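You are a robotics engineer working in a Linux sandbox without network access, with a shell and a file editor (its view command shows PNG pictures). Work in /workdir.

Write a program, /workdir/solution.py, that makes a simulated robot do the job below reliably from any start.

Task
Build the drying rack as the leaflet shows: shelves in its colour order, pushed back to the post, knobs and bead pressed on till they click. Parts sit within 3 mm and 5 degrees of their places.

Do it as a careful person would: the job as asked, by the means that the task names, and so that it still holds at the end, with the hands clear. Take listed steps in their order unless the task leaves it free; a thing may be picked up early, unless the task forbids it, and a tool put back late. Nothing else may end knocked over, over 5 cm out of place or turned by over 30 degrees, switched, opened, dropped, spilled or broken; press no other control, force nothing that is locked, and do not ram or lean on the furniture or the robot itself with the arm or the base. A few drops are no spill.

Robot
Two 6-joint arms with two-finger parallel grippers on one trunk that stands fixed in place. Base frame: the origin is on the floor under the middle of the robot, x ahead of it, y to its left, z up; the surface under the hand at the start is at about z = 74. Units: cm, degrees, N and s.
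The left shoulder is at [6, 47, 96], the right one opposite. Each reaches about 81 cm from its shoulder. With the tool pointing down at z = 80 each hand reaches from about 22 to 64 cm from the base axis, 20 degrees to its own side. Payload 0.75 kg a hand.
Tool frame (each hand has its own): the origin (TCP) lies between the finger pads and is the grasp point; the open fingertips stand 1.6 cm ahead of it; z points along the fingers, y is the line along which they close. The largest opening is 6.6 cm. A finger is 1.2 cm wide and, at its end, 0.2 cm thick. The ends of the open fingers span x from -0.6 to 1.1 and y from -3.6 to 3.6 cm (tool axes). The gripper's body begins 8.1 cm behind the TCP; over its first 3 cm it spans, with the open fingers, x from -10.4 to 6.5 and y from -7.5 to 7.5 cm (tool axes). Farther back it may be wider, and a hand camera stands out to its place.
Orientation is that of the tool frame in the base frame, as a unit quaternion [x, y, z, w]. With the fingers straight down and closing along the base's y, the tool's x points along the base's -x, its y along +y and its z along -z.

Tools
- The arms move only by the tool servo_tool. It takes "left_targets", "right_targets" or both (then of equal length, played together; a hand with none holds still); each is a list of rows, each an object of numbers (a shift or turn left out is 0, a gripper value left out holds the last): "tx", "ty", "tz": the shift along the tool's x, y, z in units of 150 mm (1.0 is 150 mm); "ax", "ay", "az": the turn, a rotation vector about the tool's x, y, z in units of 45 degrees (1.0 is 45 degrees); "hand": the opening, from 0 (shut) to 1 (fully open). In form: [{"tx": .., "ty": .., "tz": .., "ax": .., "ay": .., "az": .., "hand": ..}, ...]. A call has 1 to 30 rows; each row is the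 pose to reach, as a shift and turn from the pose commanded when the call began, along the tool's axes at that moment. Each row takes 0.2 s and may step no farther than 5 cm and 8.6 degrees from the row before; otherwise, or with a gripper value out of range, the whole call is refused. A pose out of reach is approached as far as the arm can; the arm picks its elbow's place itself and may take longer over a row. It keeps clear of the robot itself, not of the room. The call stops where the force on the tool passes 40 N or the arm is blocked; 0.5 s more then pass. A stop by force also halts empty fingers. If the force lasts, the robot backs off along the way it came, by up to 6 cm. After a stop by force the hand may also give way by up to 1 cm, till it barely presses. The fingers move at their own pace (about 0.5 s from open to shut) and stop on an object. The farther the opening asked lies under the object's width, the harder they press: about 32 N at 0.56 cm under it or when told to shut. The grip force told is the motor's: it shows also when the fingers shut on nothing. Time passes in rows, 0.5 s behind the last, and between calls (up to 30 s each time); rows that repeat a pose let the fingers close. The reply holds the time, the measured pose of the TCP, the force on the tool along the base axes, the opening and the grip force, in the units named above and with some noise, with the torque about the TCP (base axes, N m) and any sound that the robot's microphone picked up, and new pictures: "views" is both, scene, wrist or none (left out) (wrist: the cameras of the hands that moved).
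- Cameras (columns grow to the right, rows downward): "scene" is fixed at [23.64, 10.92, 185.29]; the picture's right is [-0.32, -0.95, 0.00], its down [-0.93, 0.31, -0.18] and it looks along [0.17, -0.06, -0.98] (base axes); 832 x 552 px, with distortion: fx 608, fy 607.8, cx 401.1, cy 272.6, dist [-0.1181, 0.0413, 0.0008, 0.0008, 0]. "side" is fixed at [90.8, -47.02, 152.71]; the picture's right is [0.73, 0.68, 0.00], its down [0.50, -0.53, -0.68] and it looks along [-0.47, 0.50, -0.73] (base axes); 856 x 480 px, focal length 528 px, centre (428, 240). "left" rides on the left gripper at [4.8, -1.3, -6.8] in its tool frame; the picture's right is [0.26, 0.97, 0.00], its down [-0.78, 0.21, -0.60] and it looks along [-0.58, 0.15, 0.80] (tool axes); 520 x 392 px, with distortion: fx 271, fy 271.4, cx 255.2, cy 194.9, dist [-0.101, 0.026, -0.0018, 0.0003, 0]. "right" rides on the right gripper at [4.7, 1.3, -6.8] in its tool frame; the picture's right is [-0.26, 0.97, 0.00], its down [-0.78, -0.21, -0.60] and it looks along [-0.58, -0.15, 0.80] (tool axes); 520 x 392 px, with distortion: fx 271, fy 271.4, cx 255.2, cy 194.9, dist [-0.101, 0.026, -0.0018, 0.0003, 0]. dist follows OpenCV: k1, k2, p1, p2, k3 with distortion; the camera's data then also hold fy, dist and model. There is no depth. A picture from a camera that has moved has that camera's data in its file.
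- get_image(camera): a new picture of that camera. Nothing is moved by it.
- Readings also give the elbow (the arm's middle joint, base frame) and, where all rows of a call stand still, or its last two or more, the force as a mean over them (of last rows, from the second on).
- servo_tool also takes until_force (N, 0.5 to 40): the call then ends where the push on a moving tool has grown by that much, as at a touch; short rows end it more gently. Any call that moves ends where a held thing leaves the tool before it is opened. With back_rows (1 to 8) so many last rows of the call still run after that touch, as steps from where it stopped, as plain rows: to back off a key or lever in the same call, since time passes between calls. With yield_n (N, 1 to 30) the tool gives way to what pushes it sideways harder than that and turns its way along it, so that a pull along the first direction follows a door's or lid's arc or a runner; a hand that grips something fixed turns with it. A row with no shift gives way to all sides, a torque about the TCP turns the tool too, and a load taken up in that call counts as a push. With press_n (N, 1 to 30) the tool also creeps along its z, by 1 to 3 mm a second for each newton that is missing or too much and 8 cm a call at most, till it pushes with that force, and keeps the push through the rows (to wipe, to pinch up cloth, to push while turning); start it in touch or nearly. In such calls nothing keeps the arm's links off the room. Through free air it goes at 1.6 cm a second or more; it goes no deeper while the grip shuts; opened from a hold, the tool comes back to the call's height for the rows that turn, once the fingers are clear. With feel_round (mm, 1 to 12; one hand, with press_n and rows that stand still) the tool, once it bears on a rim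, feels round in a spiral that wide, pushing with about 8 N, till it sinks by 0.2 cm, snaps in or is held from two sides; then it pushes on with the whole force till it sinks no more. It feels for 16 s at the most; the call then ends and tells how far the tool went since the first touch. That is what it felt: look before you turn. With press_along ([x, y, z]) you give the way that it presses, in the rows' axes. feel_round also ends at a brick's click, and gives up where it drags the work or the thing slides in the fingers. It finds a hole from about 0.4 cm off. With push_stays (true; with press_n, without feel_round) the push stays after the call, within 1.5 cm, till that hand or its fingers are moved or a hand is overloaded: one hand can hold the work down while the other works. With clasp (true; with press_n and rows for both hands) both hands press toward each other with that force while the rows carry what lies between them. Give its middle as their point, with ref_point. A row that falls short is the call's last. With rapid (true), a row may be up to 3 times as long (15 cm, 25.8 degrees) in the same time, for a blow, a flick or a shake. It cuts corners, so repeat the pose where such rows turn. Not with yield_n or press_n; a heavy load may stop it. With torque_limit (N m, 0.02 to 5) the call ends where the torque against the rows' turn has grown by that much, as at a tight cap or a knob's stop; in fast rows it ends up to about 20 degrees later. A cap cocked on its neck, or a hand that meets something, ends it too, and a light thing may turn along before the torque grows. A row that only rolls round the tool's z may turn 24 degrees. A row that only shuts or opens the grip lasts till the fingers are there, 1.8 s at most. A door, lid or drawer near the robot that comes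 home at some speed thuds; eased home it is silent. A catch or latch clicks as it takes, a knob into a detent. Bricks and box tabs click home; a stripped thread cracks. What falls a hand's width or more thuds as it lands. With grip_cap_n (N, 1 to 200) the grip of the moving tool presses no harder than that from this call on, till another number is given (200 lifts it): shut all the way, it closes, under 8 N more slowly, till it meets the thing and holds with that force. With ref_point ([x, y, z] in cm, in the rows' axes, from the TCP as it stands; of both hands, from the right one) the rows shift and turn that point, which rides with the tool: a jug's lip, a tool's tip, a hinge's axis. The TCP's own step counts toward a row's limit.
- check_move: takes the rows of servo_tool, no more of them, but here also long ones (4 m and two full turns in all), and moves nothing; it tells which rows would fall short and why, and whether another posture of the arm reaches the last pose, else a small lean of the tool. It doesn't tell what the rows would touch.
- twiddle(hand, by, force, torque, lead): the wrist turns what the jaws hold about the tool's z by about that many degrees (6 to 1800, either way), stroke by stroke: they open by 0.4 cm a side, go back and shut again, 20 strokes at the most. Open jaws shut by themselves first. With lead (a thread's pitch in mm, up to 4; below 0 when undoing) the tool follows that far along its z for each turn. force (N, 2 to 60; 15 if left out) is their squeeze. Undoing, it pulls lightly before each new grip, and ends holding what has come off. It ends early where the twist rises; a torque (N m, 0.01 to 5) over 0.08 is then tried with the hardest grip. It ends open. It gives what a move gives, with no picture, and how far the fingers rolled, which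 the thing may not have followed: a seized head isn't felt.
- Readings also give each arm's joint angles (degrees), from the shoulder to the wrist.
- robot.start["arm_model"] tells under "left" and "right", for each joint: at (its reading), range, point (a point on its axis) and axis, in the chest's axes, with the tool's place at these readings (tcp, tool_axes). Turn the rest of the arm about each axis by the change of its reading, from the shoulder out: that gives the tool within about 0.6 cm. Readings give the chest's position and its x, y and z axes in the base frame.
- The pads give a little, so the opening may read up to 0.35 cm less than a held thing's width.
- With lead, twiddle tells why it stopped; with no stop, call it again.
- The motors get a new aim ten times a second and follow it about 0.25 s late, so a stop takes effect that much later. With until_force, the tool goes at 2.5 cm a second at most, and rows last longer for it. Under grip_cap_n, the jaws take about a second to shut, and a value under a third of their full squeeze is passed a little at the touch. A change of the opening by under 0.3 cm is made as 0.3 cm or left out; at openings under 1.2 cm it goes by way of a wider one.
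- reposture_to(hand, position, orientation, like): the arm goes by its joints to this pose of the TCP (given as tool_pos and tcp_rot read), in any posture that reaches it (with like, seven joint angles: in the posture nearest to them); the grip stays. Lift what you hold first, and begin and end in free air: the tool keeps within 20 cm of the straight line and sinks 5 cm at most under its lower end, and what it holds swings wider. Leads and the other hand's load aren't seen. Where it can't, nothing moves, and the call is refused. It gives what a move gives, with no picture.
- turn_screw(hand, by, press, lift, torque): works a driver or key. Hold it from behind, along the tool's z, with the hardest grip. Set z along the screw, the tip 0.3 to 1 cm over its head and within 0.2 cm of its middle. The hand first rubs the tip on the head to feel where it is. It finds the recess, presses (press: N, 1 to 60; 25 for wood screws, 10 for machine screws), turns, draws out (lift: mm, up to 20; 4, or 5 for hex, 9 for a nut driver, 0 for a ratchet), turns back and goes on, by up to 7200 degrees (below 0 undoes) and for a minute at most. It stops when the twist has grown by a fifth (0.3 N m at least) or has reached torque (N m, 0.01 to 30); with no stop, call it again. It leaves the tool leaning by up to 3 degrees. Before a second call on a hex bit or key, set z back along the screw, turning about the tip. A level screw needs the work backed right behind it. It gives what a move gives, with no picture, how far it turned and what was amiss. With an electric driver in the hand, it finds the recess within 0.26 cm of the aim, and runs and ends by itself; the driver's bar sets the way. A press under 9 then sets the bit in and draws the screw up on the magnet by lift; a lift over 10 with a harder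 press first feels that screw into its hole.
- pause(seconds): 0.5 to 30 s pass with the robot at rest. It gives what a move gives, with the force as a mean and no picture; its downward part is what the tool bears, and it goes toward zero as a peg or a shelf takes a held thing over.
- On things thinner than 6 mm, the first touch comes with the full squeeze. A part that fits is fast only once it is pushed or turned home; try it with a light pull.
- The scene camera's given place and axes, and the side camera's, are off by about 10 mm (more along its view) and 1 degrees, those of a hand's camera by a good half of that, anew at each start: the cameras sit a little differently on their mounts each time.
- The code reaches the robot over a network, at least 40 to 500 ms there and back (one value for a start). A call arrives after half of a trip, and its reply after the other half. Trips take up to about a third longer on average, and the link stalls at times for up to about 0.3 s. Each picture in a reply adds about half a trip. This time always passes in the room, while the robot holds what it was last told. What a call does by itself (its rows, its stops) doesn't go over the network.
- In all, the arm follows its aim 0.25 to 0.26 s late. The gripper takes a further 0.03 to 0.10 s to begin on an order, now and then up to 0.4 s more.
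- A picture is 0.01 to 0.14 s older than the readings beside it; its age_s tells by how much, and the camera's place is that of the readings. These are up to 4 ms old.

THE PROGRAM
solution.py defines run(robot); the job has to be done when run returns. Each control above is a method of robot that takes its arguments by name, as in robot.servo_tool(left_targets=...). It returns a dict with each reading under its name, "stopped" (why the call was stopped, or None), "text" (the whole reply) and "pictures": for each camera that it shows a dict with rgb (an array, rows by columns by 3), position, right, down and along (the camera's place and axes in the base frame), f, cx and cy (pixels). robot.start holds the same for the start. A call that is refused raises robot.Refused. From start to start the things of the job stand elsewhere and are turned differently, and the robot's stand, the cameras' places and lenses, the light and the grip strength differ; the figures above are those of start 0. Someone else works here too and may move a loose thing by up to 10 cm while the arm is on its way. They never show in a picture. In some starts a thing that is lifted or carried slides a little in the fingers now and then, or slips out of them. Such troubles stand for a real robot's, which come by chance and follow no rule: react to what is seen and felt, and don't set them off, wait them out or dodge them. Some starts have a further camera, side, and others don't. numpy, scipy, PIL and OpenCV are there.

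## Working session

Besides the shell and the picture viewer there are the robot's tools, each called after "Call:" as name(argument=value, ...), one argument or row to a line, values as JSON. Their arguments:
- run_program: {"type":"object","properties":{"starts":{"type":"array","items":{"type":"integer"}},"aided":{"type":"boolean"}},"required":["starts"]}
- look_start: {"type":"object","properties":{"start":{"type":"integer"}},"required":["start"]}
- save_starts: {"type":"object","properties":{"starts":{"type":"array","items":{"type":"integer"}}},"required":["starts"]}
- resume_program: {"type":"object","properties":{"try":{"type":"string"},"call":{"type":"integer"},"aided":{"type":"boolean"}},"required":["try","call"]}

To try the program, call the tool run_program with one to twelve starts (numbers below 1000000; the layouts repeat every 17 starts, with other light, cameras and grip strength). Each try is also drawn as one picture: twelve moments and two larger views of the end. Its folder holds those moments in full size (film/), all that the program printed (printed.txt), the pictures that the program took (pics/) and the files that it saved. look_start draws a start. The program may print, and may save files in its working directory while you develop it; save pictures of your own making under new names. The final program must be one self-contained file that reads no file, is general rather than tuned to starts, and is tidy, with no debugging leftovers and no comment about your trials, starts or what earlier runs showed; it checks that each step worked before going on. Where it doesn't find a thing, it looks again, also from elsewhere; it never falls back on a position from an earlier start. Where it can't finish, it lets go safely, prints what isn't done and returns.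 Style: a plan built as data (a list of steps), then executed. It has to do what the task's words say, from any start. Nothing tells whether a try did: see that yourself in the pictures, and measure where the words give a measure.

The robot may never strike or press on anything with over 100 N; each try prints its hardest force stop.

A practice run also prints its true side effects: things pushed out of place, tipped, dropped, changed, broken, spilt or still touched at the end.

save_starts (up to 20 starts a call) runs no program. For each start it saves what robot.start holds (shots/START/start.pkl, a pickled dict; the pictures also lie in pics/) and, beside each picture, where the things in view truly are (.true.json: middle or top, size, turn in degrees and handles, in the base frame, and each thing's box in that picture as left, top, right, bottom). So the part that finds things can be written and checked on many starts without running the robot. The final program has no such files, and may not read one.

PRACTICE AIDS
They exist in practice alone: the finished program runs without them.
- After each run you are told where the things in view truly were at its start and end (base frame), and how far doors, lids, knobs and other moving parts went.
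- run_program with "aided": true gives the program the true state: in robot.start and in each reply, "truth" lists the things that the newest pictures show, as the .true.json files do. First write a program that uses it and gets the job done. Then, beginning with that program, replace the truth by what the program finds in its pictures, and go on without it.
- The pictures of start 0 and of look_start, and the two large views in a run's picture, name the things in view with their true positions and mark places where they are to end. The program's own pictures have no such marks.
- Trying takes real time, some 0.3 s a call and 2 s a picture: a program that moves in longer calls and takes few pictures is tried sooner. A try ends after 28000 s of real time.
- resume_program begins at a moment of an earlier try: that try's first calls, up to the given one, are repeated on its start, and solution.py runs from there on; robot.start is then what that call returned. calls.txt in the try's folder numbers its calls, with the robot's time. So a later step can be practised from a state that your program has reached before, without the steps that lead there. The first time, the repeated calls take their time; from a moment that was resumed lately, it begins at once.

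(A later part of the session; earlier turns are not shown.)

```bash
cd /workdir; cat src/c_hand.py src/d_view.py
```

```text
# ---------------------------------------------------------------- the hand

OPEN = 6.6
TIP = 1.6
CAMERA_MOUNT = {
    "left": pose([4.77, -1.27, -6.85], rot(np.array([-31.0, -23.97, 72.43]) * DEG)),
    "right": pose([4.79, 1.18, -6.88], rot(np.array([-25.55, -33.43, 100.75]) * DEG)),
}


def finger_point(way, back, edge, outer=0):
    """A point of a shut finger, so far back from its tip, on its -x (0) or +x (1) edge."""
    x = (-0.11 - 0.365 * back, 0.87 + 0.198 * back)[edge]
    return x, way * (0.102 * back + outer * (0.2 + 0.336 * back)), TIP - back


def finger_shape(way):
    wedge = Solid([finger_point(way, b, e, o) for b in (0, 8) for e in (0, 1) for o in (0, 1)], True)
    knuckle = Solid([(x, way * y, z) for x, z in ((1.6, -2.7), (2.3, -3.3), (2.65, -4.2), (2.65, -7), (0, -7))
                     for y in (0.6, 3.0)], True)
    shape = Shape([], lines=[(finger_point(way, 0.15, 0), finger_point(way, 5, 0)),
                             (finger_point(way, 0.15, 1, 1), finger_point(way, 3, 1, 1))]
                  + [(finger_point(way, 0, 0), finger_point(way, 0, 1))] * 2, blank=[wedge, knuckle])
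    return shape


FINGERS = {way: finger_shape(way) for way in (-1, 1)}


def finger_screens(mount, opening):
    """The fingers as they stand before a hand's camera."""
    return [(FINGERS[way], inv(mount) @ shift(y=way * opening / 2), 0.12) for way in (-1, 1)]


def finger_boxes(opening):
    spans = []
    for near, far in ((0, 0.4), (0.4, 0.9), (0.9, 1.6), (1.6, 2.6), (2.6, 3.8), (3.8, 5.0), (5.0, 7.0), (7.0, 8.8)):
        low, high = {7.0: (-2.8, 2.8), 8.8: (-2.2, 2.0)}.get(far, [finger_point(1, far, edge)[0] for edge in (0, 1)])
        inner, outer = finger_point(1, near, 0)[1], min(finger_point(1, far, 0, 1)[1], 2.9)
        spans += [(low, high, way * (opening / 2 + inner), way * (opening / 2 + outer), TIP - far, TIP - near)
                  for way in (-1, 1)]
    return Boxes.of(*spans)


HAND_BODY = Boxes.join([
    Boxes.of((-2.1, 1.6, -7.6, 7.6, -9.7, -7.0), (1.6, 6.5, -2.4, 2.4, -9.0, -6.6), (-4.2, 1.6, -2.6, 2.6, -13.3, -8.0),
             (-7.5, -4.0, -2.2, 2.2, -13.3, -11.2), (-3.8, 3.8, -3.8, 3.8, -22.5, -13.0), margin=0.4),
    Boxes.of((-2.2, 2.2, -2.2, 2.2, -1.2, 1.2), margin=0.4).at(shift(-8.8, 0, -11.2) @ turn(EY, 25 * DEG))])


def link_boxes(hand, postures):
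    """The upper arm and the forearm in each of the postures."""
    _, points, directions = chain(hand, np.array(postures))
    along, across = unit(points[:, 2:4] - points[:, 1:3]), directions[:, 1:3]
    axes = np.stack([np.cross(across, along), across, along], -1).reshape(-1, 3, 3)
    halves = np.tile([[4.5, 4.5, 18.5], [3.2, 3.5, 17.5]], (len(postures), 1))
    return Boxes((points[:, 2:4] + points[:, 1:3]).reshape(-1, 3) / 2, axes, halves, np.ones(len(axes)))
# ---------------------------------------------------------------- pictures


def camera_pose(picture):
    R = np.c_[picture["right"], picture["down"], picture["along"]]
    u, _, vt = np.linalg.svd(R)
    return pose(picture["position"], u @ vt)


def sample(image, uv):
    """Bilinear samples of an image at an array of pixel positions."""
    shape = uv.shape[:-1]
    uv = uv.reshape(shape[0], -1, 2).astype(np.float32)
    out = cv2.remap(image, uv, None, cv2.INTER_LINEAR, borderMode=cv2.BORDER_REPLICATE)
    return out.reshape(shape + image.shape[2:])


class View:
    """One picture: its lens, and how well lines at given places fit its edges."""

    BINS = 8

    def __init__(self, picture):
        self.rgb = np.asarray(picture["rgb"])
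        self.size = np.array(self.rgb.shape[1::-1])
        self.focal = np.array([picture["f"], picture.get("fy", picture["f"])])
        self.middle = np.array([picture["cx"], picture["cy"]]) + PIXEL_ORIGIN
        self.dist = np.array(picture.get("dist", np.zeros(5)), float)
        image = cv2.GaussianBlur(self.rgb.astype(np.float32), (0, 0), 0.7)
        self.image = image
        level = cv2.GaussianBlur(image.mean(2), (0, 0), 2.5)[..., None] + 25
        mix = np.array([[1, 1, 1], [2.4, -2.4, 0], [1.1, 1.1, -2.2]], np.float32) / 3
        colour = image @ mix.T
        self.slope = np.dstack([cv2.Scharr(colour, -1, 1, 0) / 32, cv2.Scharr(colour, -1, 0, 1) / 32])
        self.level = level[..., 0]
        self.maps = {}

    def project(self, P):
        """Pixels of points in the camera's frame."""
        k1, k2, p1, p2, k3 = self.dist
        z = np.maximum(P[..., 2], 0.05)
        x, y = P[..., 0] / z, P[..., 1] / z
        r2 = np.minimum(x * x + y * y, 4.0)
        k = 1 + r2 * (k1 + r2 * (k2 + r2 * k3))
        return np.stack([x * k + 2 * p1 * x * y + p2 * (r2 + 2 * x * x),
                         y * k + p1 * (r2 + 2 * y * y) + 2 * p2 * x * y], -1) * self.focal + self.middle

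    def rays(self, uv):
        """Directions in the camera's frame of pixels, scaled to a depth of 1."""
        uv = np.asarray(uv, float)
        P = np.ones(uv.shape[:-1] + (3,))
        P[..., :2] = (uv - self.middle) / self.focal
        for _ in range(8):
            P[..., :2] += (uv - self.project(P)) / self.focal
        return P

    def shows(self, P, border=3):
        uv = self.project(P)
        return (P[..., 2] > 1) & (uv > border).all(-1) & (uv < self.size - 1 - border).all(-1)

    def lines(self, P, tangents, pivot):
        """Pixels and normals of edge points, and how they move as their body is nudged about a pivot."""
        uv = self.project(P)
        D = np.stack([self.project(P + e * 1e-3) - uv for e in np.eye(3)], -1) * 1e3
        along = np.einsum("nij,nj->ni", D, tangents)
        normal = np.c_[-along[:, 1], along[:, 0]] / (np.linalg.norm(along, axis=1)[:, None] + 1e-9)
        J = np.concatenate([D, np.cross((P - pivot)[:, None], D)], 2)
        return uv, normal, J, np.linalg.norm(along, axis=1)

    def edge_map(self, blur):
        """For each direction, how near each pixel is to an edge that runs that way."""
        if blur not in self.maps:
            gx, gy = self.slope[..., :3], self.slope[..., 3:]
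            xx, xy, yy = [np.einsum("ijk,ijk->ij", a, b) for a, b in ((gx, gx), (gx, gy), (gy, gy))]
            size = cv2.sqrt(xx + yy) / self.level
            size = size * size / (size * size + WEAK_EDGE ** 2 * 2)
            angle = cv2.phase(xx - yy, 2 * xy)
            grow = cv2.getStructuringElement(cv2.MORPH_ELLIPSE, (2 * blur - 1, 2 * blur - 1))
            maps = []
            for k in range(self.BINS):
                m = size * np.maximum(np.cos(angle - np.float32(2 * np.pi * k / self.BINS)), 0) ** 2
                maps.append(cv2.GaussianBlur(cv2.dilate(m, grow), (0, 0), blur * 0.6))
            self.maps[blur] = np.array(maps)
        return self.maps[blur]

    def crossings(self, uv, normal, reach):
        """The edges met along each normal: their distances and strengths (0 to 1)."""
        steps = np.arange(-reach - 1, reach + 2)
        tangent = np.c_[normal[:, 1], -normal[:, 0]]
        grid = uv[:, None] + steps[None, :, None] * normal[:, None]
        slope = sum(sample(self.slope, grid + k * tangent[:, None]) for k in (-1.2, 0, 1.2)) / 3
        across = np.linalg.norm(slope[..., :3] * normal[:, None, :1] + slope[..., 3:] * normal[:, None, 1:], axis=2)
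        along = np.linalg.norm(slope[..., :3] * tangent[:, None, :1] + slope[..., 3:] * tangent[:, None, 1:], axis=2)
        a, b, c = across[:, :-2], across[:, 1:-1], across[:, 2:]
        peak = (b > a) & (b >= c)
        place = steps[1:-1] + np.where(peak, 0.5 * (a - c) / np.minimum(a - 2 * b + c, -1e-6), 0)
        size = np.maximum(b - 1.5 * along[:, 1:-1], 0) / sample(self.level, grid[:, 1:-1])
        strength = np.where(peak, size ** 2 / (size ** 2 + WEAK_EDGE ** 2), 0)
        best = np.argsort(-strength, axis=1)[:, :5]
        return np.take_along_axis(place, best, 1), np.take_along_axis(strength, best, 1)


PIXEL_ORIGIN = 0.0
WEAK_EDGE = 0.016


def visible_edges(view, shape, T, screens, spacing=4.0, limit=600):
    """The edge points of a shape at pose T (camera frame) that nothing hides, thinned out evenly.

    screens lists (shape, pose in the camera's frame, margin) of what may stand before it.
    """
    eye = inv(T)[:3, 3]
    points, tangents = shape.outline(eye)
    P = apply(T, points)
    index = np.flatnonzero(view.shows(P))
    if len(index):
        pixels = np.linalg.norm(view.project(P[index] + tangents[index] @ T[:3, :3].T * EDGE_STEP)
                                - view.project(P[index]), axis=1)
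        run = np.cumsum(pixels)
        spacing = max(min(spacing, run[-1] / 40), 1.0, run[-1] / (limit * 2.2))
        index = index[np.diff(np.floor(run / spacing), prepend=-1) > 0]
        index = index[~shape.hides(eye, points[index], -0.025)]
    for other, place, margin in screens:
        if len(index):
            back = inv(place)
            index = index[~other.hides(back[:3, 3], apply(back, P[index]), margin)]
    return points[index], tangents[index], index


@dataclass
class Match:
    """A shape fitted to a picture."""
    pose: np.ndarray
    information: np.ndarray
    support: float
    points: np.ndarray
    cost: float


def refine(view, points, tangents, T, prior, weight, widths):
    """Pull edge points onto the picture's edges; weight is the inverse covariance about the prior pose."""
    for width in widths:
        uv, normal, J, _ = view.lines(apply(T, points), tangents @ T[:3, :3].T, T[:3, 3])
        J = np.einsum("ni,nij->nj", normal, J)
        place, strength = view.crossings(uv, normal, int(2.5 * width + 1.5))
        start, d = offset(prior, T), np.zeros(6)
        noise = (0.3 ** 2 + 0.2 * width ** 2) * max(1.0, len(points) / 25)
        for _ in range(4):
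            near = strength * np.exp(-0.5 * ((place - (J @ d)[:, None]) / width) ** 2)
            share = near / (near.sum(1, keepdims=True) + 0.25)
            H = (J * share.sum(1)[:, None]).T @ J / noise
            d = np.linalg.solve(H + weight, J.T @ (share * place).sum(1) / noise - weight @ start)
        T = nudge(T, d)
    d = offset(prior, T)
    return Match(T, H, float(near.max(1).mean()), apply(T, points), float(d @ weight @ d))


def fit_shape(view, shape, prior, cov, screens=(), tries=5):
    """The pose of a shape in the camera's frame that fits the picture best, near a prior pose."""
    points, tangents, _ = visible_edges(view, shape, prior, screens)
    if len(points) < 12:
        return None
    weight = np.linalg.inv(cov)
    starts = search_poses(view, points, tangents, prior, cov, tries)
    found = [refine(view, points, tangents, T, prior, weight, (2.5, 1.6, 1.0)) for T in starts]
    best = max(found, key=lambda m: m.support - 0.004 * m.cost)
    points, tangents, _ = visible_edges(view, shape, best.pose, screens, 3.0)
    if len(points) < 12:
        return None
    return refine(view, points, tangents, best.pose, prior, weight, (1.2, 0.8, 0.8))


def search_poses(view, points, tangents, prior, cov, keep):
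    """A random search, ever narrower, for poses whose edges lie on the picture's."""
    rng = np.random.default_rng(1)
    pick = np.linspace(0, len(points) - 1, min(len(points), 130)).astype(int)
    P, tangents = apply(prior, points[pick]), tangents[pick] @ prior[:3, :3].T
    uv, normal, J, _ = view.lines(P, tangents, prior[:3, 3])
    root = np.linalg.cholesky(cov)
    _, spread, modes = np.linalg.svd(np.einsum("ni,nij->nj", normal, J) @ root / np.sqrt(len(P)), full_matrices=False)
    if spread[0] < 1.2:
        return [prior]
    modes = root @ modes.T
    bins = np.round(np.arctan2(normal[:, 1], normal[:, 0]) / np.pi * view.BINS).astype(int) % view.BINS
    J = (J @ modes).reshape(-1, 6).astype(np.float32)

    def score(z, blur):
        at = uv + (z.astype(np.float32) @ J.T).reshape(len(z), -1, 2)
        u, v = np.clip(np.round(at), 0, view.size - 1).astype(int).transpose(2, 0, 1)
        return view.edge_map(blur)[bins, v, u].mean(1) - 0.004 * (z * z).sum(1)

    def best_apart(z, value, count, apart):
        chosen = []
        for i in np.argsort(-value)[:400]:
            if len(chosen) < count and all(norm((z[i] - c) * spread) > apart for c in chosen):
                chosen.append(z[i])
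        return np.array(chosen)

    count = int(np.clip(60 * np.prod(np.maximum(spread / 2.5, 1)), 300, 9000))
    z = rng.normal(size=(count, 6)) * np.where(spread > 1, 1.3, 0)
    for blur, count, step in ((4, 4 * keep, 2.2), (2, 2 * keep, 1.0)) if spread[0] > 4 else ((2, 2 * keep, 1.0),):
        z = best_apart(z, score(z, blur), count, blur * 0.8)
        for _ in range(3):
            near = z[:, None] + rng.normal(size=(len(z), 30, 6)) * np.minimum(step / spread, 0.6)
            near[:, 0] = z
            z = near[np.arange(len(z)), score(near.reshape(-1, 6), blur).reshape(len(z), -1).argmax(1)]
    return [prior] + [nudge(prior, modes @ c) for c in best_apart(z, score(z, 2), keep, 1.5)]


def find_mount(hand, shots):
    """Where a hand's camera truly sits, from its fingers in pictures given as (view, opening)."""
    nominal = inv(CAMERA_MOUNT[hand])
    lever = np.eye(6)
    lever[:3, 3:] = -skew(nominal[:3, 3])
    cov = lever @ np.diag([0.5, 0.5, 0.6] + [0.35 * DEG] * 3) ** 2 @ lever.T
    weight = np.linalg.inv(cov)
    sets = []
    for view, opening in shots:
        points = np.concatenate([FINGERS[w].points + EY * w * opening / 2 for w in (-1, 1)])
        tangents = np.concatenate([FINGERS[w].tangents for w in (-1, 1)])
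        keep = view.shows(apply(nominal, points), 12)
        sets.append((view, points[keep], tangents[keep]))
    view, points, tangents = sets[0]
    starts = search_poses(view, points, tangents, nominal, cov, 10)
    found = [refine(view, points, tangents, T, nominal, weight, (3, 2, 1.2, 0.8)) for T in starts]

    def worth(m):
        uv, normal, _, _ = view.lines(apply(m.pose, points), tangents @ m.pose[:3, :3].T, m.pose[:3, 3])
        sides = [sample(view.image, (uv + k * normal)[None])[0].max(1) for k in (-3, 3)]
        return m.support - 0.004 * m.cost - np.mean(np.minimum(*sides) > 80)

    best = max(found, key=worth)
    T = best.pose
    for _ in range(2):
        total, pull = weight.copy(), weight @ offset(T, nominal)
        for view, points, tangents in sets:
            m = refine(view, points, tangents, T, T, weight, (1.5, 0.8, 0.8))
            total += m.information
            pull += (m.information + weight) @ offset(T, m.pose)
        T = nudge(T, np.linalg.solve(total, pull))
    return inv(T), best.support
```

```bash
cd /workdir; cat src/e_parts.py src/f_belief.py src/g_space.py
```

```text
# ------------------------------------------------------------------ the kit
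# The rack's frame is that of its base: x to the right, y to the back, z up from the base's top.

TABLE = 74.0
BOARD, BOARD_HALF = 0.6, (15.0, 16.5)
BASE = (8.8, 7.6, 2.0)
SLOT_X, SLOT_Y, POST_Y = 6.1, -0.8, 5.63
TENON, PANEL_TOP, EAR_HOLE, EAR_TOP = 1.6, 15.0, 18.2, 19.9
PLATE = 0.43
RAILS = [1.28 + 3.5 * level for level in range(4)]
POST = (0.595, 15.0)
POST_DEPTH = 1.8
ROD_HEAD, ROD_LENGTH, ROD_TIP = 1.7, 14.7, 1.0
SHELF_HALF, SHELF_HIGH, TONGUE_END, PEG_Y, PEG_TOP = 5.75, 0.82, -10.32, -8.84, 1.77
KNOB = (1.05, 0.9)
BEAD = (1.1, 1.0)


@dataclass
class Grip:
    """The tool's pose in a thing's frame, the width between the fingers, and how much it is disliked."""
    tool: np.ndarray
    width: float
    cost: float


@dataclass
class Kind:
    """What is known of a sort of thing: turns are the ways in which it is like itself, rests those in which it can lie."""
    shape: Shape
    boxes: Boxes
    grips: list = ()
    turns: list = (np.eye(4),)
    rests: list = (np.eye(4),)


def grips(point, across, way, width, tilts, cost=0.0, flips=(1, -1)):
    """Pinches whose fingertips reach a point along a way, tilted about the line between them."""
    found = []
    for tilt in tilts:
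        tip = np.array(point, float) - np.multiply(way, 0.49 * abs(math.sin(tilt * DEG)))
        for flip in flips:
            tool = frame(tip, rot(np.multiply(across, tilt * DEG)) @ way, np.multiply(across, flip))
            found.append(Grip(tool @ shift(-0.38, 0, -TIP), width, cost + (tilt / 45) ** 2))
    return found


SPINS = [turn(EZ, a * DEG) for a in range(0, 360, 15)]
LYING = turn(EX, 90 * DEG)
UPSIDE_DOWN = turn(EX, np.pi)
LEANING = shift(z=1.0) @ turn(EX, 58.6 * DEG)


def base_kind():
    x, y, high = BASE
    a, b, front, back = SLOT_X - 0.483, SLOT_X + 0.483, SLOT_Y - 3.04, SLOT_Y + 3.04
    spans = [(-x, x, -y, front, -high, 0), (-x, x, back, y, -high, 0), (-a, a, front, back, -high, 0),
             (b, x, front, back, -high, 0), (-x, -b, front, back, -high, 0)]
    shape = Shape([box(*s) for s in spans], rims=[((0, POST_Y, 0), EZ, 0.615)])
    walls = [g for side in (-1, 1)
             for g in grips((side * (b + x) / 2, SLOT_Y, -0.85), EX, -EZ, x - b, range(-45, 46, 15))]
    return Kind(shape, Boxes.of((-x, x, -y, y, -high, 0)), walls, rests=[shift(z=high)])


def panel_kind(inward):
    """A side panel whose rails lie toward +x (inward 1) or -x."""
    t, face = PLATE, inward * (PLATE + 0.8)
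    ear = Solid([(a * (t - c), b * (1.6 - c), z) for a in (-1, 1) for b in (-1, 1)
                 for c, z in ((0, PANEL_TOP), (0, EAR_TOP - 0.2), (0.18, EAR_TOP))])
    rails = [Solid([(x, y, top - down) for x in (inward * t, face)
                    for y, down in ((-5.5, 0.7), (-5.5, 0.3), (-4.85, 0), (5.5, 0), (5.5, 0.7))]) for top in RAILS]
    plate, tenon = (-t, t, -5.5, 5.5, 0, PANEL_TOP), (-t, t, -2.98, 2.98, -TENON, 0)
    foot = Solid([(a * (t - c), b * (2.98 - c), z) for a in (-1, 1) for b in (-1, 1)
                  for c, z in ((0, 0), (0, 0.2 - TENON), (0.18, -TENON))])
    shape = Shape([box(*plate), foot, ear] + rails, rims=[((x, 0, EAR_HOLE), EX, 0.58) for x in (-t, t)])
    boxes = Boxes.of(plate, tenon, (-t, t, -1.6, 1.6, PANEL_TOP, EAR_TOP),
                     *[(inward * t, face, -5.5, 5.5, top - 0.7, top) for top in RAILS])
    return Kind(shape, boxes, grips((0, 0, EAR_HOLE - 1.9), EX, -EZ, 2 * t, range(-50, 51, 10)),
                rests=[shift(z=t) @ turn(EY, -inward * 90 * DEG)])


def post_kind():
    r, length = POST
    pinches = [g for deep, cost in ((2.4, 0.0), (1.2, 0.5))
               for g in grips((0, 0, length - deep), EX, -EZ, 2 * r, range(0, 57, 8), cost)]
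    return Kind(Shape([drum(r, 0, length, bevel=0.1)]), Boxes.of((-r, r, -r, r, 0, length)), pinches, SPINS,
                [shift(z=r) @ LYING])


def yoke_kind():
    a, b, h = SLOT_X - 0.5, SLOT_X + 0.5, PLATE
    spans = [(-8, 8, -2.6, -1.64, -h, h), (-8, 8, 1.64, 2.6, -h, h), (-a, a, -1.64, 1.64, -h, h),
             (b, 8, -1.64, 1.64, -h, h), (-8, -b, -1.64, 1.64, -h, h)]
    pinches = [g for x in (0, 4) for deep, cost in ((0.25, 0.0), (-0.14, 0.8))
               for g in grips((x, 0, -h - deep), EY, -EZ, 5.2, range(-40, 41, 10), cost + 0.2 * x)]
    return Kind(Shape([box(*s) for s in spans]), Boxes.of((-8, 8, -2.6, 2.6, -h, h)), pinches,
                [np.eye(4), turn(EZ, np.pi), UPSIDE_DOWN, turn(EY, np.pi)], [shift(z=h)])


def rod_kind():
    """The rod lies along z, with the underside of its head at the origin."""
    shape = Shape([drum(1.095, -ROD_HEAD, 0, bevel=0.2), drum(0.495, 0, ROD_LENGTH - ROD_TIP),
                   drum(0.376, ROD_LENGTH - ROD_TIP, ROD_LENGTH, bevel=0.1)])
    boxes = Boxes.of((-1, 1, -1, 1, -ROD_HEAD, 0), (-0.47, 0.47, -0.47, 0.47, 0, ROD_LENGTH))
    return Kind(shape, boxes, grips((0, -0.7, -0.85), EX, -EY, 2.11, range(-50, 11, 10), flips=(1,)), SPINS,
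                [shift(z=1.1) @ turn(EX, 92.5 * DEG)])


def shelf_kind():
    w, l, h = 5.555, SHELF_HALF, SHELF_HIGH
    inner = l - 0.94
    back = Solid([(a * (w - dx), l - dy, z) for a in (-1, 1) for z in (0, h)
                  for dx, dy in ((0, 0.94), (0, 0.475), (0.41, 0))])
    outline = [(1.69, -l)] + [(0.94 + 0.75 * math.cos(a), TONGUE_END + 0.75 - 0.75 * math.sin(a))
                              for a in np.arange(4) * np.pi / 6]
    solids = [box(-w, w, -l, -inner, 0, h), back, box(-w, 0.97 - w, -inner, inner, 0, h),
              box(w - 0.97, w, -inner, inner, 0, h), drum(0.39, h, PEG_TOP, 0, PEG_Y),
              Solid([(a * x, y, z) for x, y in outline for a in (-1, 1) for z in (0, h)])]
    solids += [box(k * 1.71 - 0.54, k * 1.71 + 0.54, -inner, inner, 0, 0.33) for k in range(-2, 3)]
    boxes = Boxes.of((-w, w, -l, l, 0, h), (-1.69, 1.69, TONGUE_END, -l, 0, h),
                     (-0.39, 0.39, PEG_Y - 0.39, PEG_Y + 0.39, h, PEG_TOP))
    pinches = [g for y, cost in ((-8.8, 0.0), (-7.5, 0.1))
               for g in grips((0, y, 0.12), EX, -EZ, 3.38, (-16, -8, 0, 4, 8, 12, 16, 24, 32), cost)]
    return Kind(Shape(solids), boxes, pinches)


def knob_kind():
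    """The knob stands along z with its hole below."""
    r, h = KNOB
    pinches = (grips((0, 0, 0.4 - h), EX, -EZ, 2 * r, (0, 10, 20, 30, 40, 48))
               + grips((0, 0, h - 0.4), EX, EZ, 2 * r, (40, 50)))
    return Kind(Shape([drum(r, -h, h, bevel=0.2)]), Boxes.of((-r, r, -r, r, -h, h)), pinches, SPINS,
                [shift(z=h), shift(z=r) @ LYING, shift(z=h) @ UPSIDE_DOWN])


def bead_kind():
    """The bead's hole opens toward -z."""
    r, h = BEAD
    return Kind(Shape([drum(r, -h, h, bevel=0.2)], rims=[((0, 0, -h), EZ, 0.5)]), Boxes.of((-r, r, -r, r, -h, h)),
                grips((0, -0.42, 0.1), EX, -EY, 2 * r, (-45, 0, 20, 30, 38, 45)), SPINS,
                [shift(z=r) @ LYING, shift(z=h), shift(z=h) @ UPSIDE_DOWN])


def board_kind(side):
    """A board that the kit is laid out on, with the holders of its parts."""
    (w, l), x = BOARD_HALF, -12.5 * side
    span = (-w, w, -l, l, 0, BOARD)
    holders = [(x - 1.6, x + 1.6, 5.2, 14.8, 0, 2.2)] + {
        1: [(10, 13, 5, 8, 0, 2.0), (-0.5, 0.5, 11.3, 14.9, 0, 2.0), (6.5, 7.5, 11.3, 14.9, 0, 2.0)],
        -1: [(-5.2, -4.2, 10.4, 15.2, 0, 1.5), (0.2, 1.2, 10.4, 15.2, 0, 1.5), (-12.4, -10.6, 4.8, 7.4, 0, 0.95)]}[side]
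    return Kind(Shape([box(*span)]), Boxes.of(span, *holders))


def leaflet_kind():
    """The leaflet leans on its stand, with the middle of its lower edge over the origin."""
    corners = apply(LEANING, [(-21, 0, 0), (21, 0, 0), (21, 29.7, 0), (-21, 29.7, 0)])
    shape = Shape([], lines=zip(corners, np.roll(corners, 1, 0)), blank=[Solid([*corners, *corners + EY * 0.2])])
    return Kind(shape, Boxes.join([Boxes.of((-21, 21, 0, 29.7, -3, 0), margin=1.0).at(LEANING), Boxes.of((-21, 21, 9, 20, 0, 16))]))


TINTS = {"blue": (-0.35, 0.44), "green": (-0.55, -0.5), "yellow": (0.2, -0.95), "red": (0.97, -0.08), "bead": (0.29, 0.56),
         "base": (0.28, -0.37), "rod": (0.28, -0.37), "post": (0.24, -0.35), "panel": (0.2, -0.33), "yoke": (0.03, -0.05),
         "board": (-0.03, -0.06), "table": (0.16, -0.29)}
COLOURS = ("blue", "green", "yellow", "red")
BOARDS = ("left board", "right board")
HOLDERS = {"left panel": ("left board", shift(-12.5, 10, BOARD + TENON)), "post": ("left board", shift(11.5, 6.5, BOARD)),
           "rod": ("left board", frame((-3.32, 13.1, 2.1), EX, EZ)), "right panel": ("right board", shift(12.5, 10, BOARD + TENON)),
           "yoke": ("right board", shift(-2, 12.8, 2.03)), "bead": ("right board", frame((-11.5, 6.1, 1.7), EX, EZ))}
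SHELF_KIND, KNOB_KIND = shelf_kind(), knob_kind()
KINDS = {"base": base_kind(), "left panel": panel_kind(1), "right panel": panel_kind(-1), "post": post_kind(),
         "yoke": yoke_kind(), "rod": rod_kind(), "bead": bead_kind(),
         "left board": board_kind(1), "right board": board_kind(-1), "leaflet": leaflet_kind(),
         **{c + " shelf": SHELF_KIND for c in COLOURS}, **{c + " knob": KNOB_KIND for c in COLOURS}}
# ------------------------------------------------------------ what is where


def spread(cm, degrees):
    """Covariance of a pose from its standard deviations, each one number or three."""
    return np.diag(np.r_[np.ones(3) * cm, np.ones(3) * degrees * DEG] ** 2)


def twice(R):
    return np.kron(np.eye(2), R)


def lever(arm):
    """How the nudge of a frame shows at a point that rides with it, so far from its origin."""
    L = np.eye(6)
    L[:3, 3:] = -skew(arm)
    return L


class Belief:
    """A Kalman filter over the errors of both arms and the poses of cameras and things.

    Each camera and thing is a frame whose pose is kept relative to its parent: the room (None),
    a hand or another thing.
    """

    JOINT_ERRORS = np.array([1.0, 1.3, 1.5, 1.8, 2.0, 1.8, 0.4]) * DEG
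    BUILD_ERRORS = np.r_[[0.1] * 3, [0.3 * DEG] * 2, [0.2] * 3]
    DRIFT = np.r_[[0.06] * 3, [0.17 * DEG] * 3]

    def __init__(self):
        self.cov = np.zeros((0, 0))
        self.slots, self.local, self.parent, self.errors, self.joints, self.seen_from = {}, {}, {}, {}, {}, {}
        for hand in SIDE:
            sigma = np.r_[self.JOINT_ERRORS, self.BUILD_ERRORS, self.DRIFT]
            self.errors[hand] = np.zeros(len(sigma))
            self.reserve(hand, np.diag(sigma ** 2))

    def reserve(self, name, cov):
        if name not in self.slots:
            self.slots[name] = slice(len(self.cov), len(self.cov) + len(cov))
            self.cov = np.pad(self.cov, (0, len(cov)))
        slot = self.slots[name]
        self.cov[slot], self.cov[:, slot] = 0, 0
        self.cov[slot, slot] = cov

    def put(self, name, T, cov, parent=None):
        self.reserve(name, cov)
        self.local[name], self.parent[name] = T, parent
        self.seen_from[name] = {}

    def loosen(self, name, cov):
        """Allow for the thing having moved; cov is along its parent's axes."""
        self.cov[self.slots[name], self.slots[name]] += cov

    def fade(self, slot, kept, cov):
        """Let passing errors, whose covariance in the long run is cov, keep only a share of what they were."""
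        self.cov[slot] *= kept
        self.cov[:, slot] *= kept
        self.cov[slot, slot] += cov * (1 - kept * kept)

    def arm_moved(self, hand, q):
        """Take new joint readings; what the model of the errors leaves out fades with the way gone."""
        if hand in self.joints:
            kept = math.exp(-(norm((q - self.joints[hand]) * [1.5, 1.5, 1, 0.6, 0.8, 0.5]) / 0.9))
            stop = self.slots[hand].stop
            self.errors[hand][-6:] *= kept
            self.fade(slice(stop - 6, stop), kept, np.diag(self.DRIFT ** 2))
        self.joints[hand] = q

    def likeness(self, name, camera, cov):
        """The frame in which a camera sees a thing: a little off, by cov, and much alike from one place."""
        key, eye = name + " to the " + camera, self.pose(camera, name)[:3, 3]
        places = self.seen_from.setdefault(name, {})
        if camera not in places:
            self.put(key, np.eye(4), cov, name)
        kept = math.exp(-4 * norm(eye - places.get(camera, eye)) / norm(eye))
        self.fade(self.slots[key], kept, cov)
        self.local[key], places[camera] = blend(np.eye(4), self.local[key], kept), eye
        return key

    def error_terms(self, hand, q):
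        """How the errors turn the joints, and how the rest of them nudge the tool."""
        by_joint = np.c_[np.eye(6), np.eye(6)[2] * (math.sin(q[1] + q[2]) * 2 - 1.5)]
        T, rest = forward(hand, q), np.zeros((6, 14))
        rest[:3, :3], rest[3:, 3:5], rest[:3, 5:8], rest[:, 8:] = T[:3, :3], T[:3, :2], np.eye(3), np.eye(6)
        return by_joint, rest

    def reading_for(self, hand, T, near):
        """The joint readings at which the tool truly is at T, or None if it cannot get there."""
        by_joint, rest = self.error_terms(hand, near)
        errors = self.errors[hand]
        q = inverse(hand, nudge(T, -rest @ errors[7:]), near)
        return None if q is None else q - by_joint @ errors[:7]

    def world(self, name):
        """The pose of a frame in the room, and its change with each number of the filter."""
        J = np.zeros((6, len(self.cov)))
        if name is None:
            return np.eye(4), J
        if name in SIDE:
            by_joint, rest = self.error_terms(name, self.joints[name])
            q = self.joints[name] + by_joint @ self.errors[name][:7]
            J[:, self.slots[name]] = np.c_[jacobian(name, q) @ by_joint, rest]
            return nudge(forward(name, q), rest @ self.errors[name][7:]), J
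        P, J = self.world(self.parent[name])
        T = P @ self.local[name]
        J = lever(T[:3, 3] - P[:3, 3]) @ J
        J[:, self.slots[name]] += twice(P[:3, :3])
        return T, J

    def relative(self, origin, name):
        (A, JA), (B, JB) = self.world(origin), self.world(name)
        return inv(A) @ B, twice(A[:3, :3].T) @ (JB - lever(B[:3, 3] - A[:3, 3]) @ JA)

    def pose(self, name, origin=None):
        return self.relative(origin, name)[0]

    def doubt(self, name, origin=None):
        J = self.relative(origin, name)[1]
        return J @ self.cov @ J.T

    def attach(self, name, parent):
        """From now on the thing rides with another parent."""
        T, J = self.relative(parent, name)
        self.cov[self.slots[name]] = J @ self.cov
        self.cov[:, self.slots[name]] = self.cov @ J.T
        self.local[name], self.parent[name] = T, parent

    def learn(self, origin, name, information, pull):
        """Take a measurement of a relative pose: pull is its information times its offset from the belief."""
        J = self.relative(origin, name)[1]
        link = J @ self.cov
        gain = link.T @ np.linalg.inv(np.eye(6) + information @ link @ J.T)
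        self.cov -= gain @ information @ link
        self.cov = (self.cov + self.cov.T) / 2
        change = gain @ pull
        for key, slot in self.slots.items():
            if key in SIDE:
                self.errors[key] += change[slot]
            else:
                self.local[key] = nudge(self.local[key], change[slot])

    def assume(self, origin, name, T, cov):
        """Take it that the thing lies at T, as nearly as cov tells."""
        information = np.linalg.inv(cov)
        self.learn(origin, name, information, information @ offset(self.pose(name, origin), T))

    def rides(self, name, other):
        """Whether the frame is the other one or rides with it."""
        return name == other or (name in self.parent and self.rides(self.parent[name], other))

    def holder(self, name):
        """The hand that the thing rides with, if any."""
        return next((hand for hand in SIDE if self.rides(name, hand)), None)
# ------------------------------------------------------- room for the arms

PLATFORM = 83.6
FURNITURE = Boxes.join([Boxes.of((18, 110, -90, 90, 60, TABLE)),
                        Boxes.of((-40, 18, -75, 75, 60, PLATFORM), margin=1.3),
                        Boxes.of((-22, -8, -6, 6, 83, 190), margin=1.0)])
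POSTURE_LOW = np.array([-120, -70, 22, -168, 10, -171]) * DEG
POSTURE_HIGH = np.array([120, 67, 168, 168, 120, 171]) * DEG
SAFE_GAP = 2.0


def postures_for(hand, poses):
    """Joint angles for tool poses, and whether they keep well within the joints' ranges."""
    q, reached = solve(hand, np.asarray(poses))
    return q, reached & ((q > POSTURE_LOW) & (q < POSTURE_HIGH)).all(-1)


def posture(hand, T):
    q, good = postures_for(hand, T)
    return q if good else None


def line_postures(hand, poses):
    """The postures for lines of tool poses, and whether each can be had, following on those before it."""
    q, good = postures_for(hand, poses)
    good[..., 1:] &= np.abs(np.diff(q, axis=-2)).max(-1) < 2.0
    return q, np.logical_and.accumulate(good, -1)


def strain(q):
    """How awkward postures are: nearly stretched, near a limit or with the wrist nearly straight."""
    slack = np.minimum(q - POSTURE_LOW, POSTURE_HIGH - q) / (np.array([20, 12, 34, 60, 25, 15]) * DEG)
    return np.maximum(1 - slack, 0) ** 2 @ [1, 1, 7, 1, 2, 1.5] + 0.15 * q[..., 3] ** 2


def arm_boxes(hand, q, opening):
    T = forward(hand, q)
    return Boxes.join([finger_boxes(opening).at(T), HAND_BODY.at(T), link_boxes(hand, [q])])


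class Space:
    """What one arm has to keep clear of.

    The fingers may touch the things in touch; load is what rides with the tool, as boxes in its frame.
    """

    def __init__(self, hand, opening, obstacles, touch=(), load=None):
        self.hand, self.fingers, self.load = hand, finger_boxes(opening), load
        self.obstacles = Boxes.join(obstacles)
        self.all = Boxes.join([self.obstacles, *touch])

    def rooms(self, postures):
        """For each posture, how much room is left to the fingers, the hand's body, the links and the load."""
        poses = forward(self.hand, np.array(postures))
        sets = [(self.fingers.at(poses), self.obstacles), (HAND_BODY.at(poses), self.all),
                (link_boxes(self.hand, postures), self.all)]
        if self.load is not None:
            sets.append((self.load.at(poses), self.all))
        return np.array([boxes.room(others).reshape(len(poses), -1).min(1) for boxes, others in sets])

    def room(self, postures):
        return self.rooms(postures).min(0)

    def route(self, start, goal):
        """Postures from start to goal, such that the straight joint moves between them are clear."""
        rng = np.random.default_rng(0)
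        nodes = [start, goal] + [q for end in (start, goal) for q in self.ways_out(end)]
        ends = self.room([start, goal]) - 0.15
        for least, gain, more in ((SAFE_GAP, 0.12, 0), (SAFE_GAP, 0.12, 25), (1.4, 0.05, 25), (0.8, 0, 40)):
            for _ in range(more):
                q = start + (goal - start) * rng.uniform() + rng.normal(size=6) * [0.4, 0.3, 0.3, 0.3, 0.3, 0.5]
                nodes.append(np.clip(q - [0, 0.3, 0, 0, 0, 0], POSTURE_LOW, POSTURE_HIGH))
            free = nodes[:2] + [q for q, room in zip(nodes[2:], self.room(nodes[2:])) if room >= least]

            def clear(i, j):
                size = joint_way(free[i], free[j])
                t = np.linspace(0, 1, int(size / 2.0) + 3)
                need = np.full(len(t), least)
                for node, way in ((i, t), (j, 1 - t)):
                    if node < 2:
                        need = np.minimum(need, ends[node] + gain * size * way)
                return (self.room(free[i] + t[:, None] * (free[j] - free[i])) >= need).all()

            path = shortest_path(joint_way(np.array(free)[:, None], np.array(free)) + 8, clear)
            if path:
                return [free[i] for i in path]
        return None

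    def ways_out(self, q):
        """Postures above, behind and nearer to the shoulder than the given one."""
        T = forward(self.hand, q)
        inward, back = unit((shoulder(self.hand) - T[:3, 3]) * [1, 1, 0]), -T[:3, 2]
        steps = [EZ * 4, EZ * 10, EZ * 18 + inward * 5, back * 3, back * 7, back * 4 + EZ * 3, inward * 8 + EZ * 3,
                 inward * 3 + EZ * 4, inward * 16 + EZ * 12]
        found, good = postures_for(self.hand, moved(T, steps))
        raised = [np.clip(q + np.array([0, -a, a * b, 0, a * (1 - b), 0]) * DEG, POSTURE_LOW, POSTURE_HIGH)
                  for a, b in ((6, 0), (18, 0), (40, 0.4))]
        return list(found[good]) + raised


def joint_way(a, b):
    """About how far the hand goes between two postures."""
    return np.linalg.norm((a - b) * [50, 50, 42, 22, 24, 15], axis=-1)


def shortest_path(lengths, clear=lambda i, j: True):
    """The shortest chain of nodes from the first to the second whose links are clear, tested as needed."""
    lengths, tested = np.array(lengths, float), set()
    while True:
        far, before = dijkstra(lengths, indices=0, return_predecessors=True)
        if not np.isfinite(far[1]):
            return None
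        path = [1]
        while path[0]:
            path.insert(0, before[path[0]])
        for i, j in zip(path, path[1:]):
            if (i, j) not in tested:
                tested.add((i, j))
                if not clear(i, j):
                    lengths[i, j] = lengths[j, i] = np.inf
                    break
        else:
            return path
```

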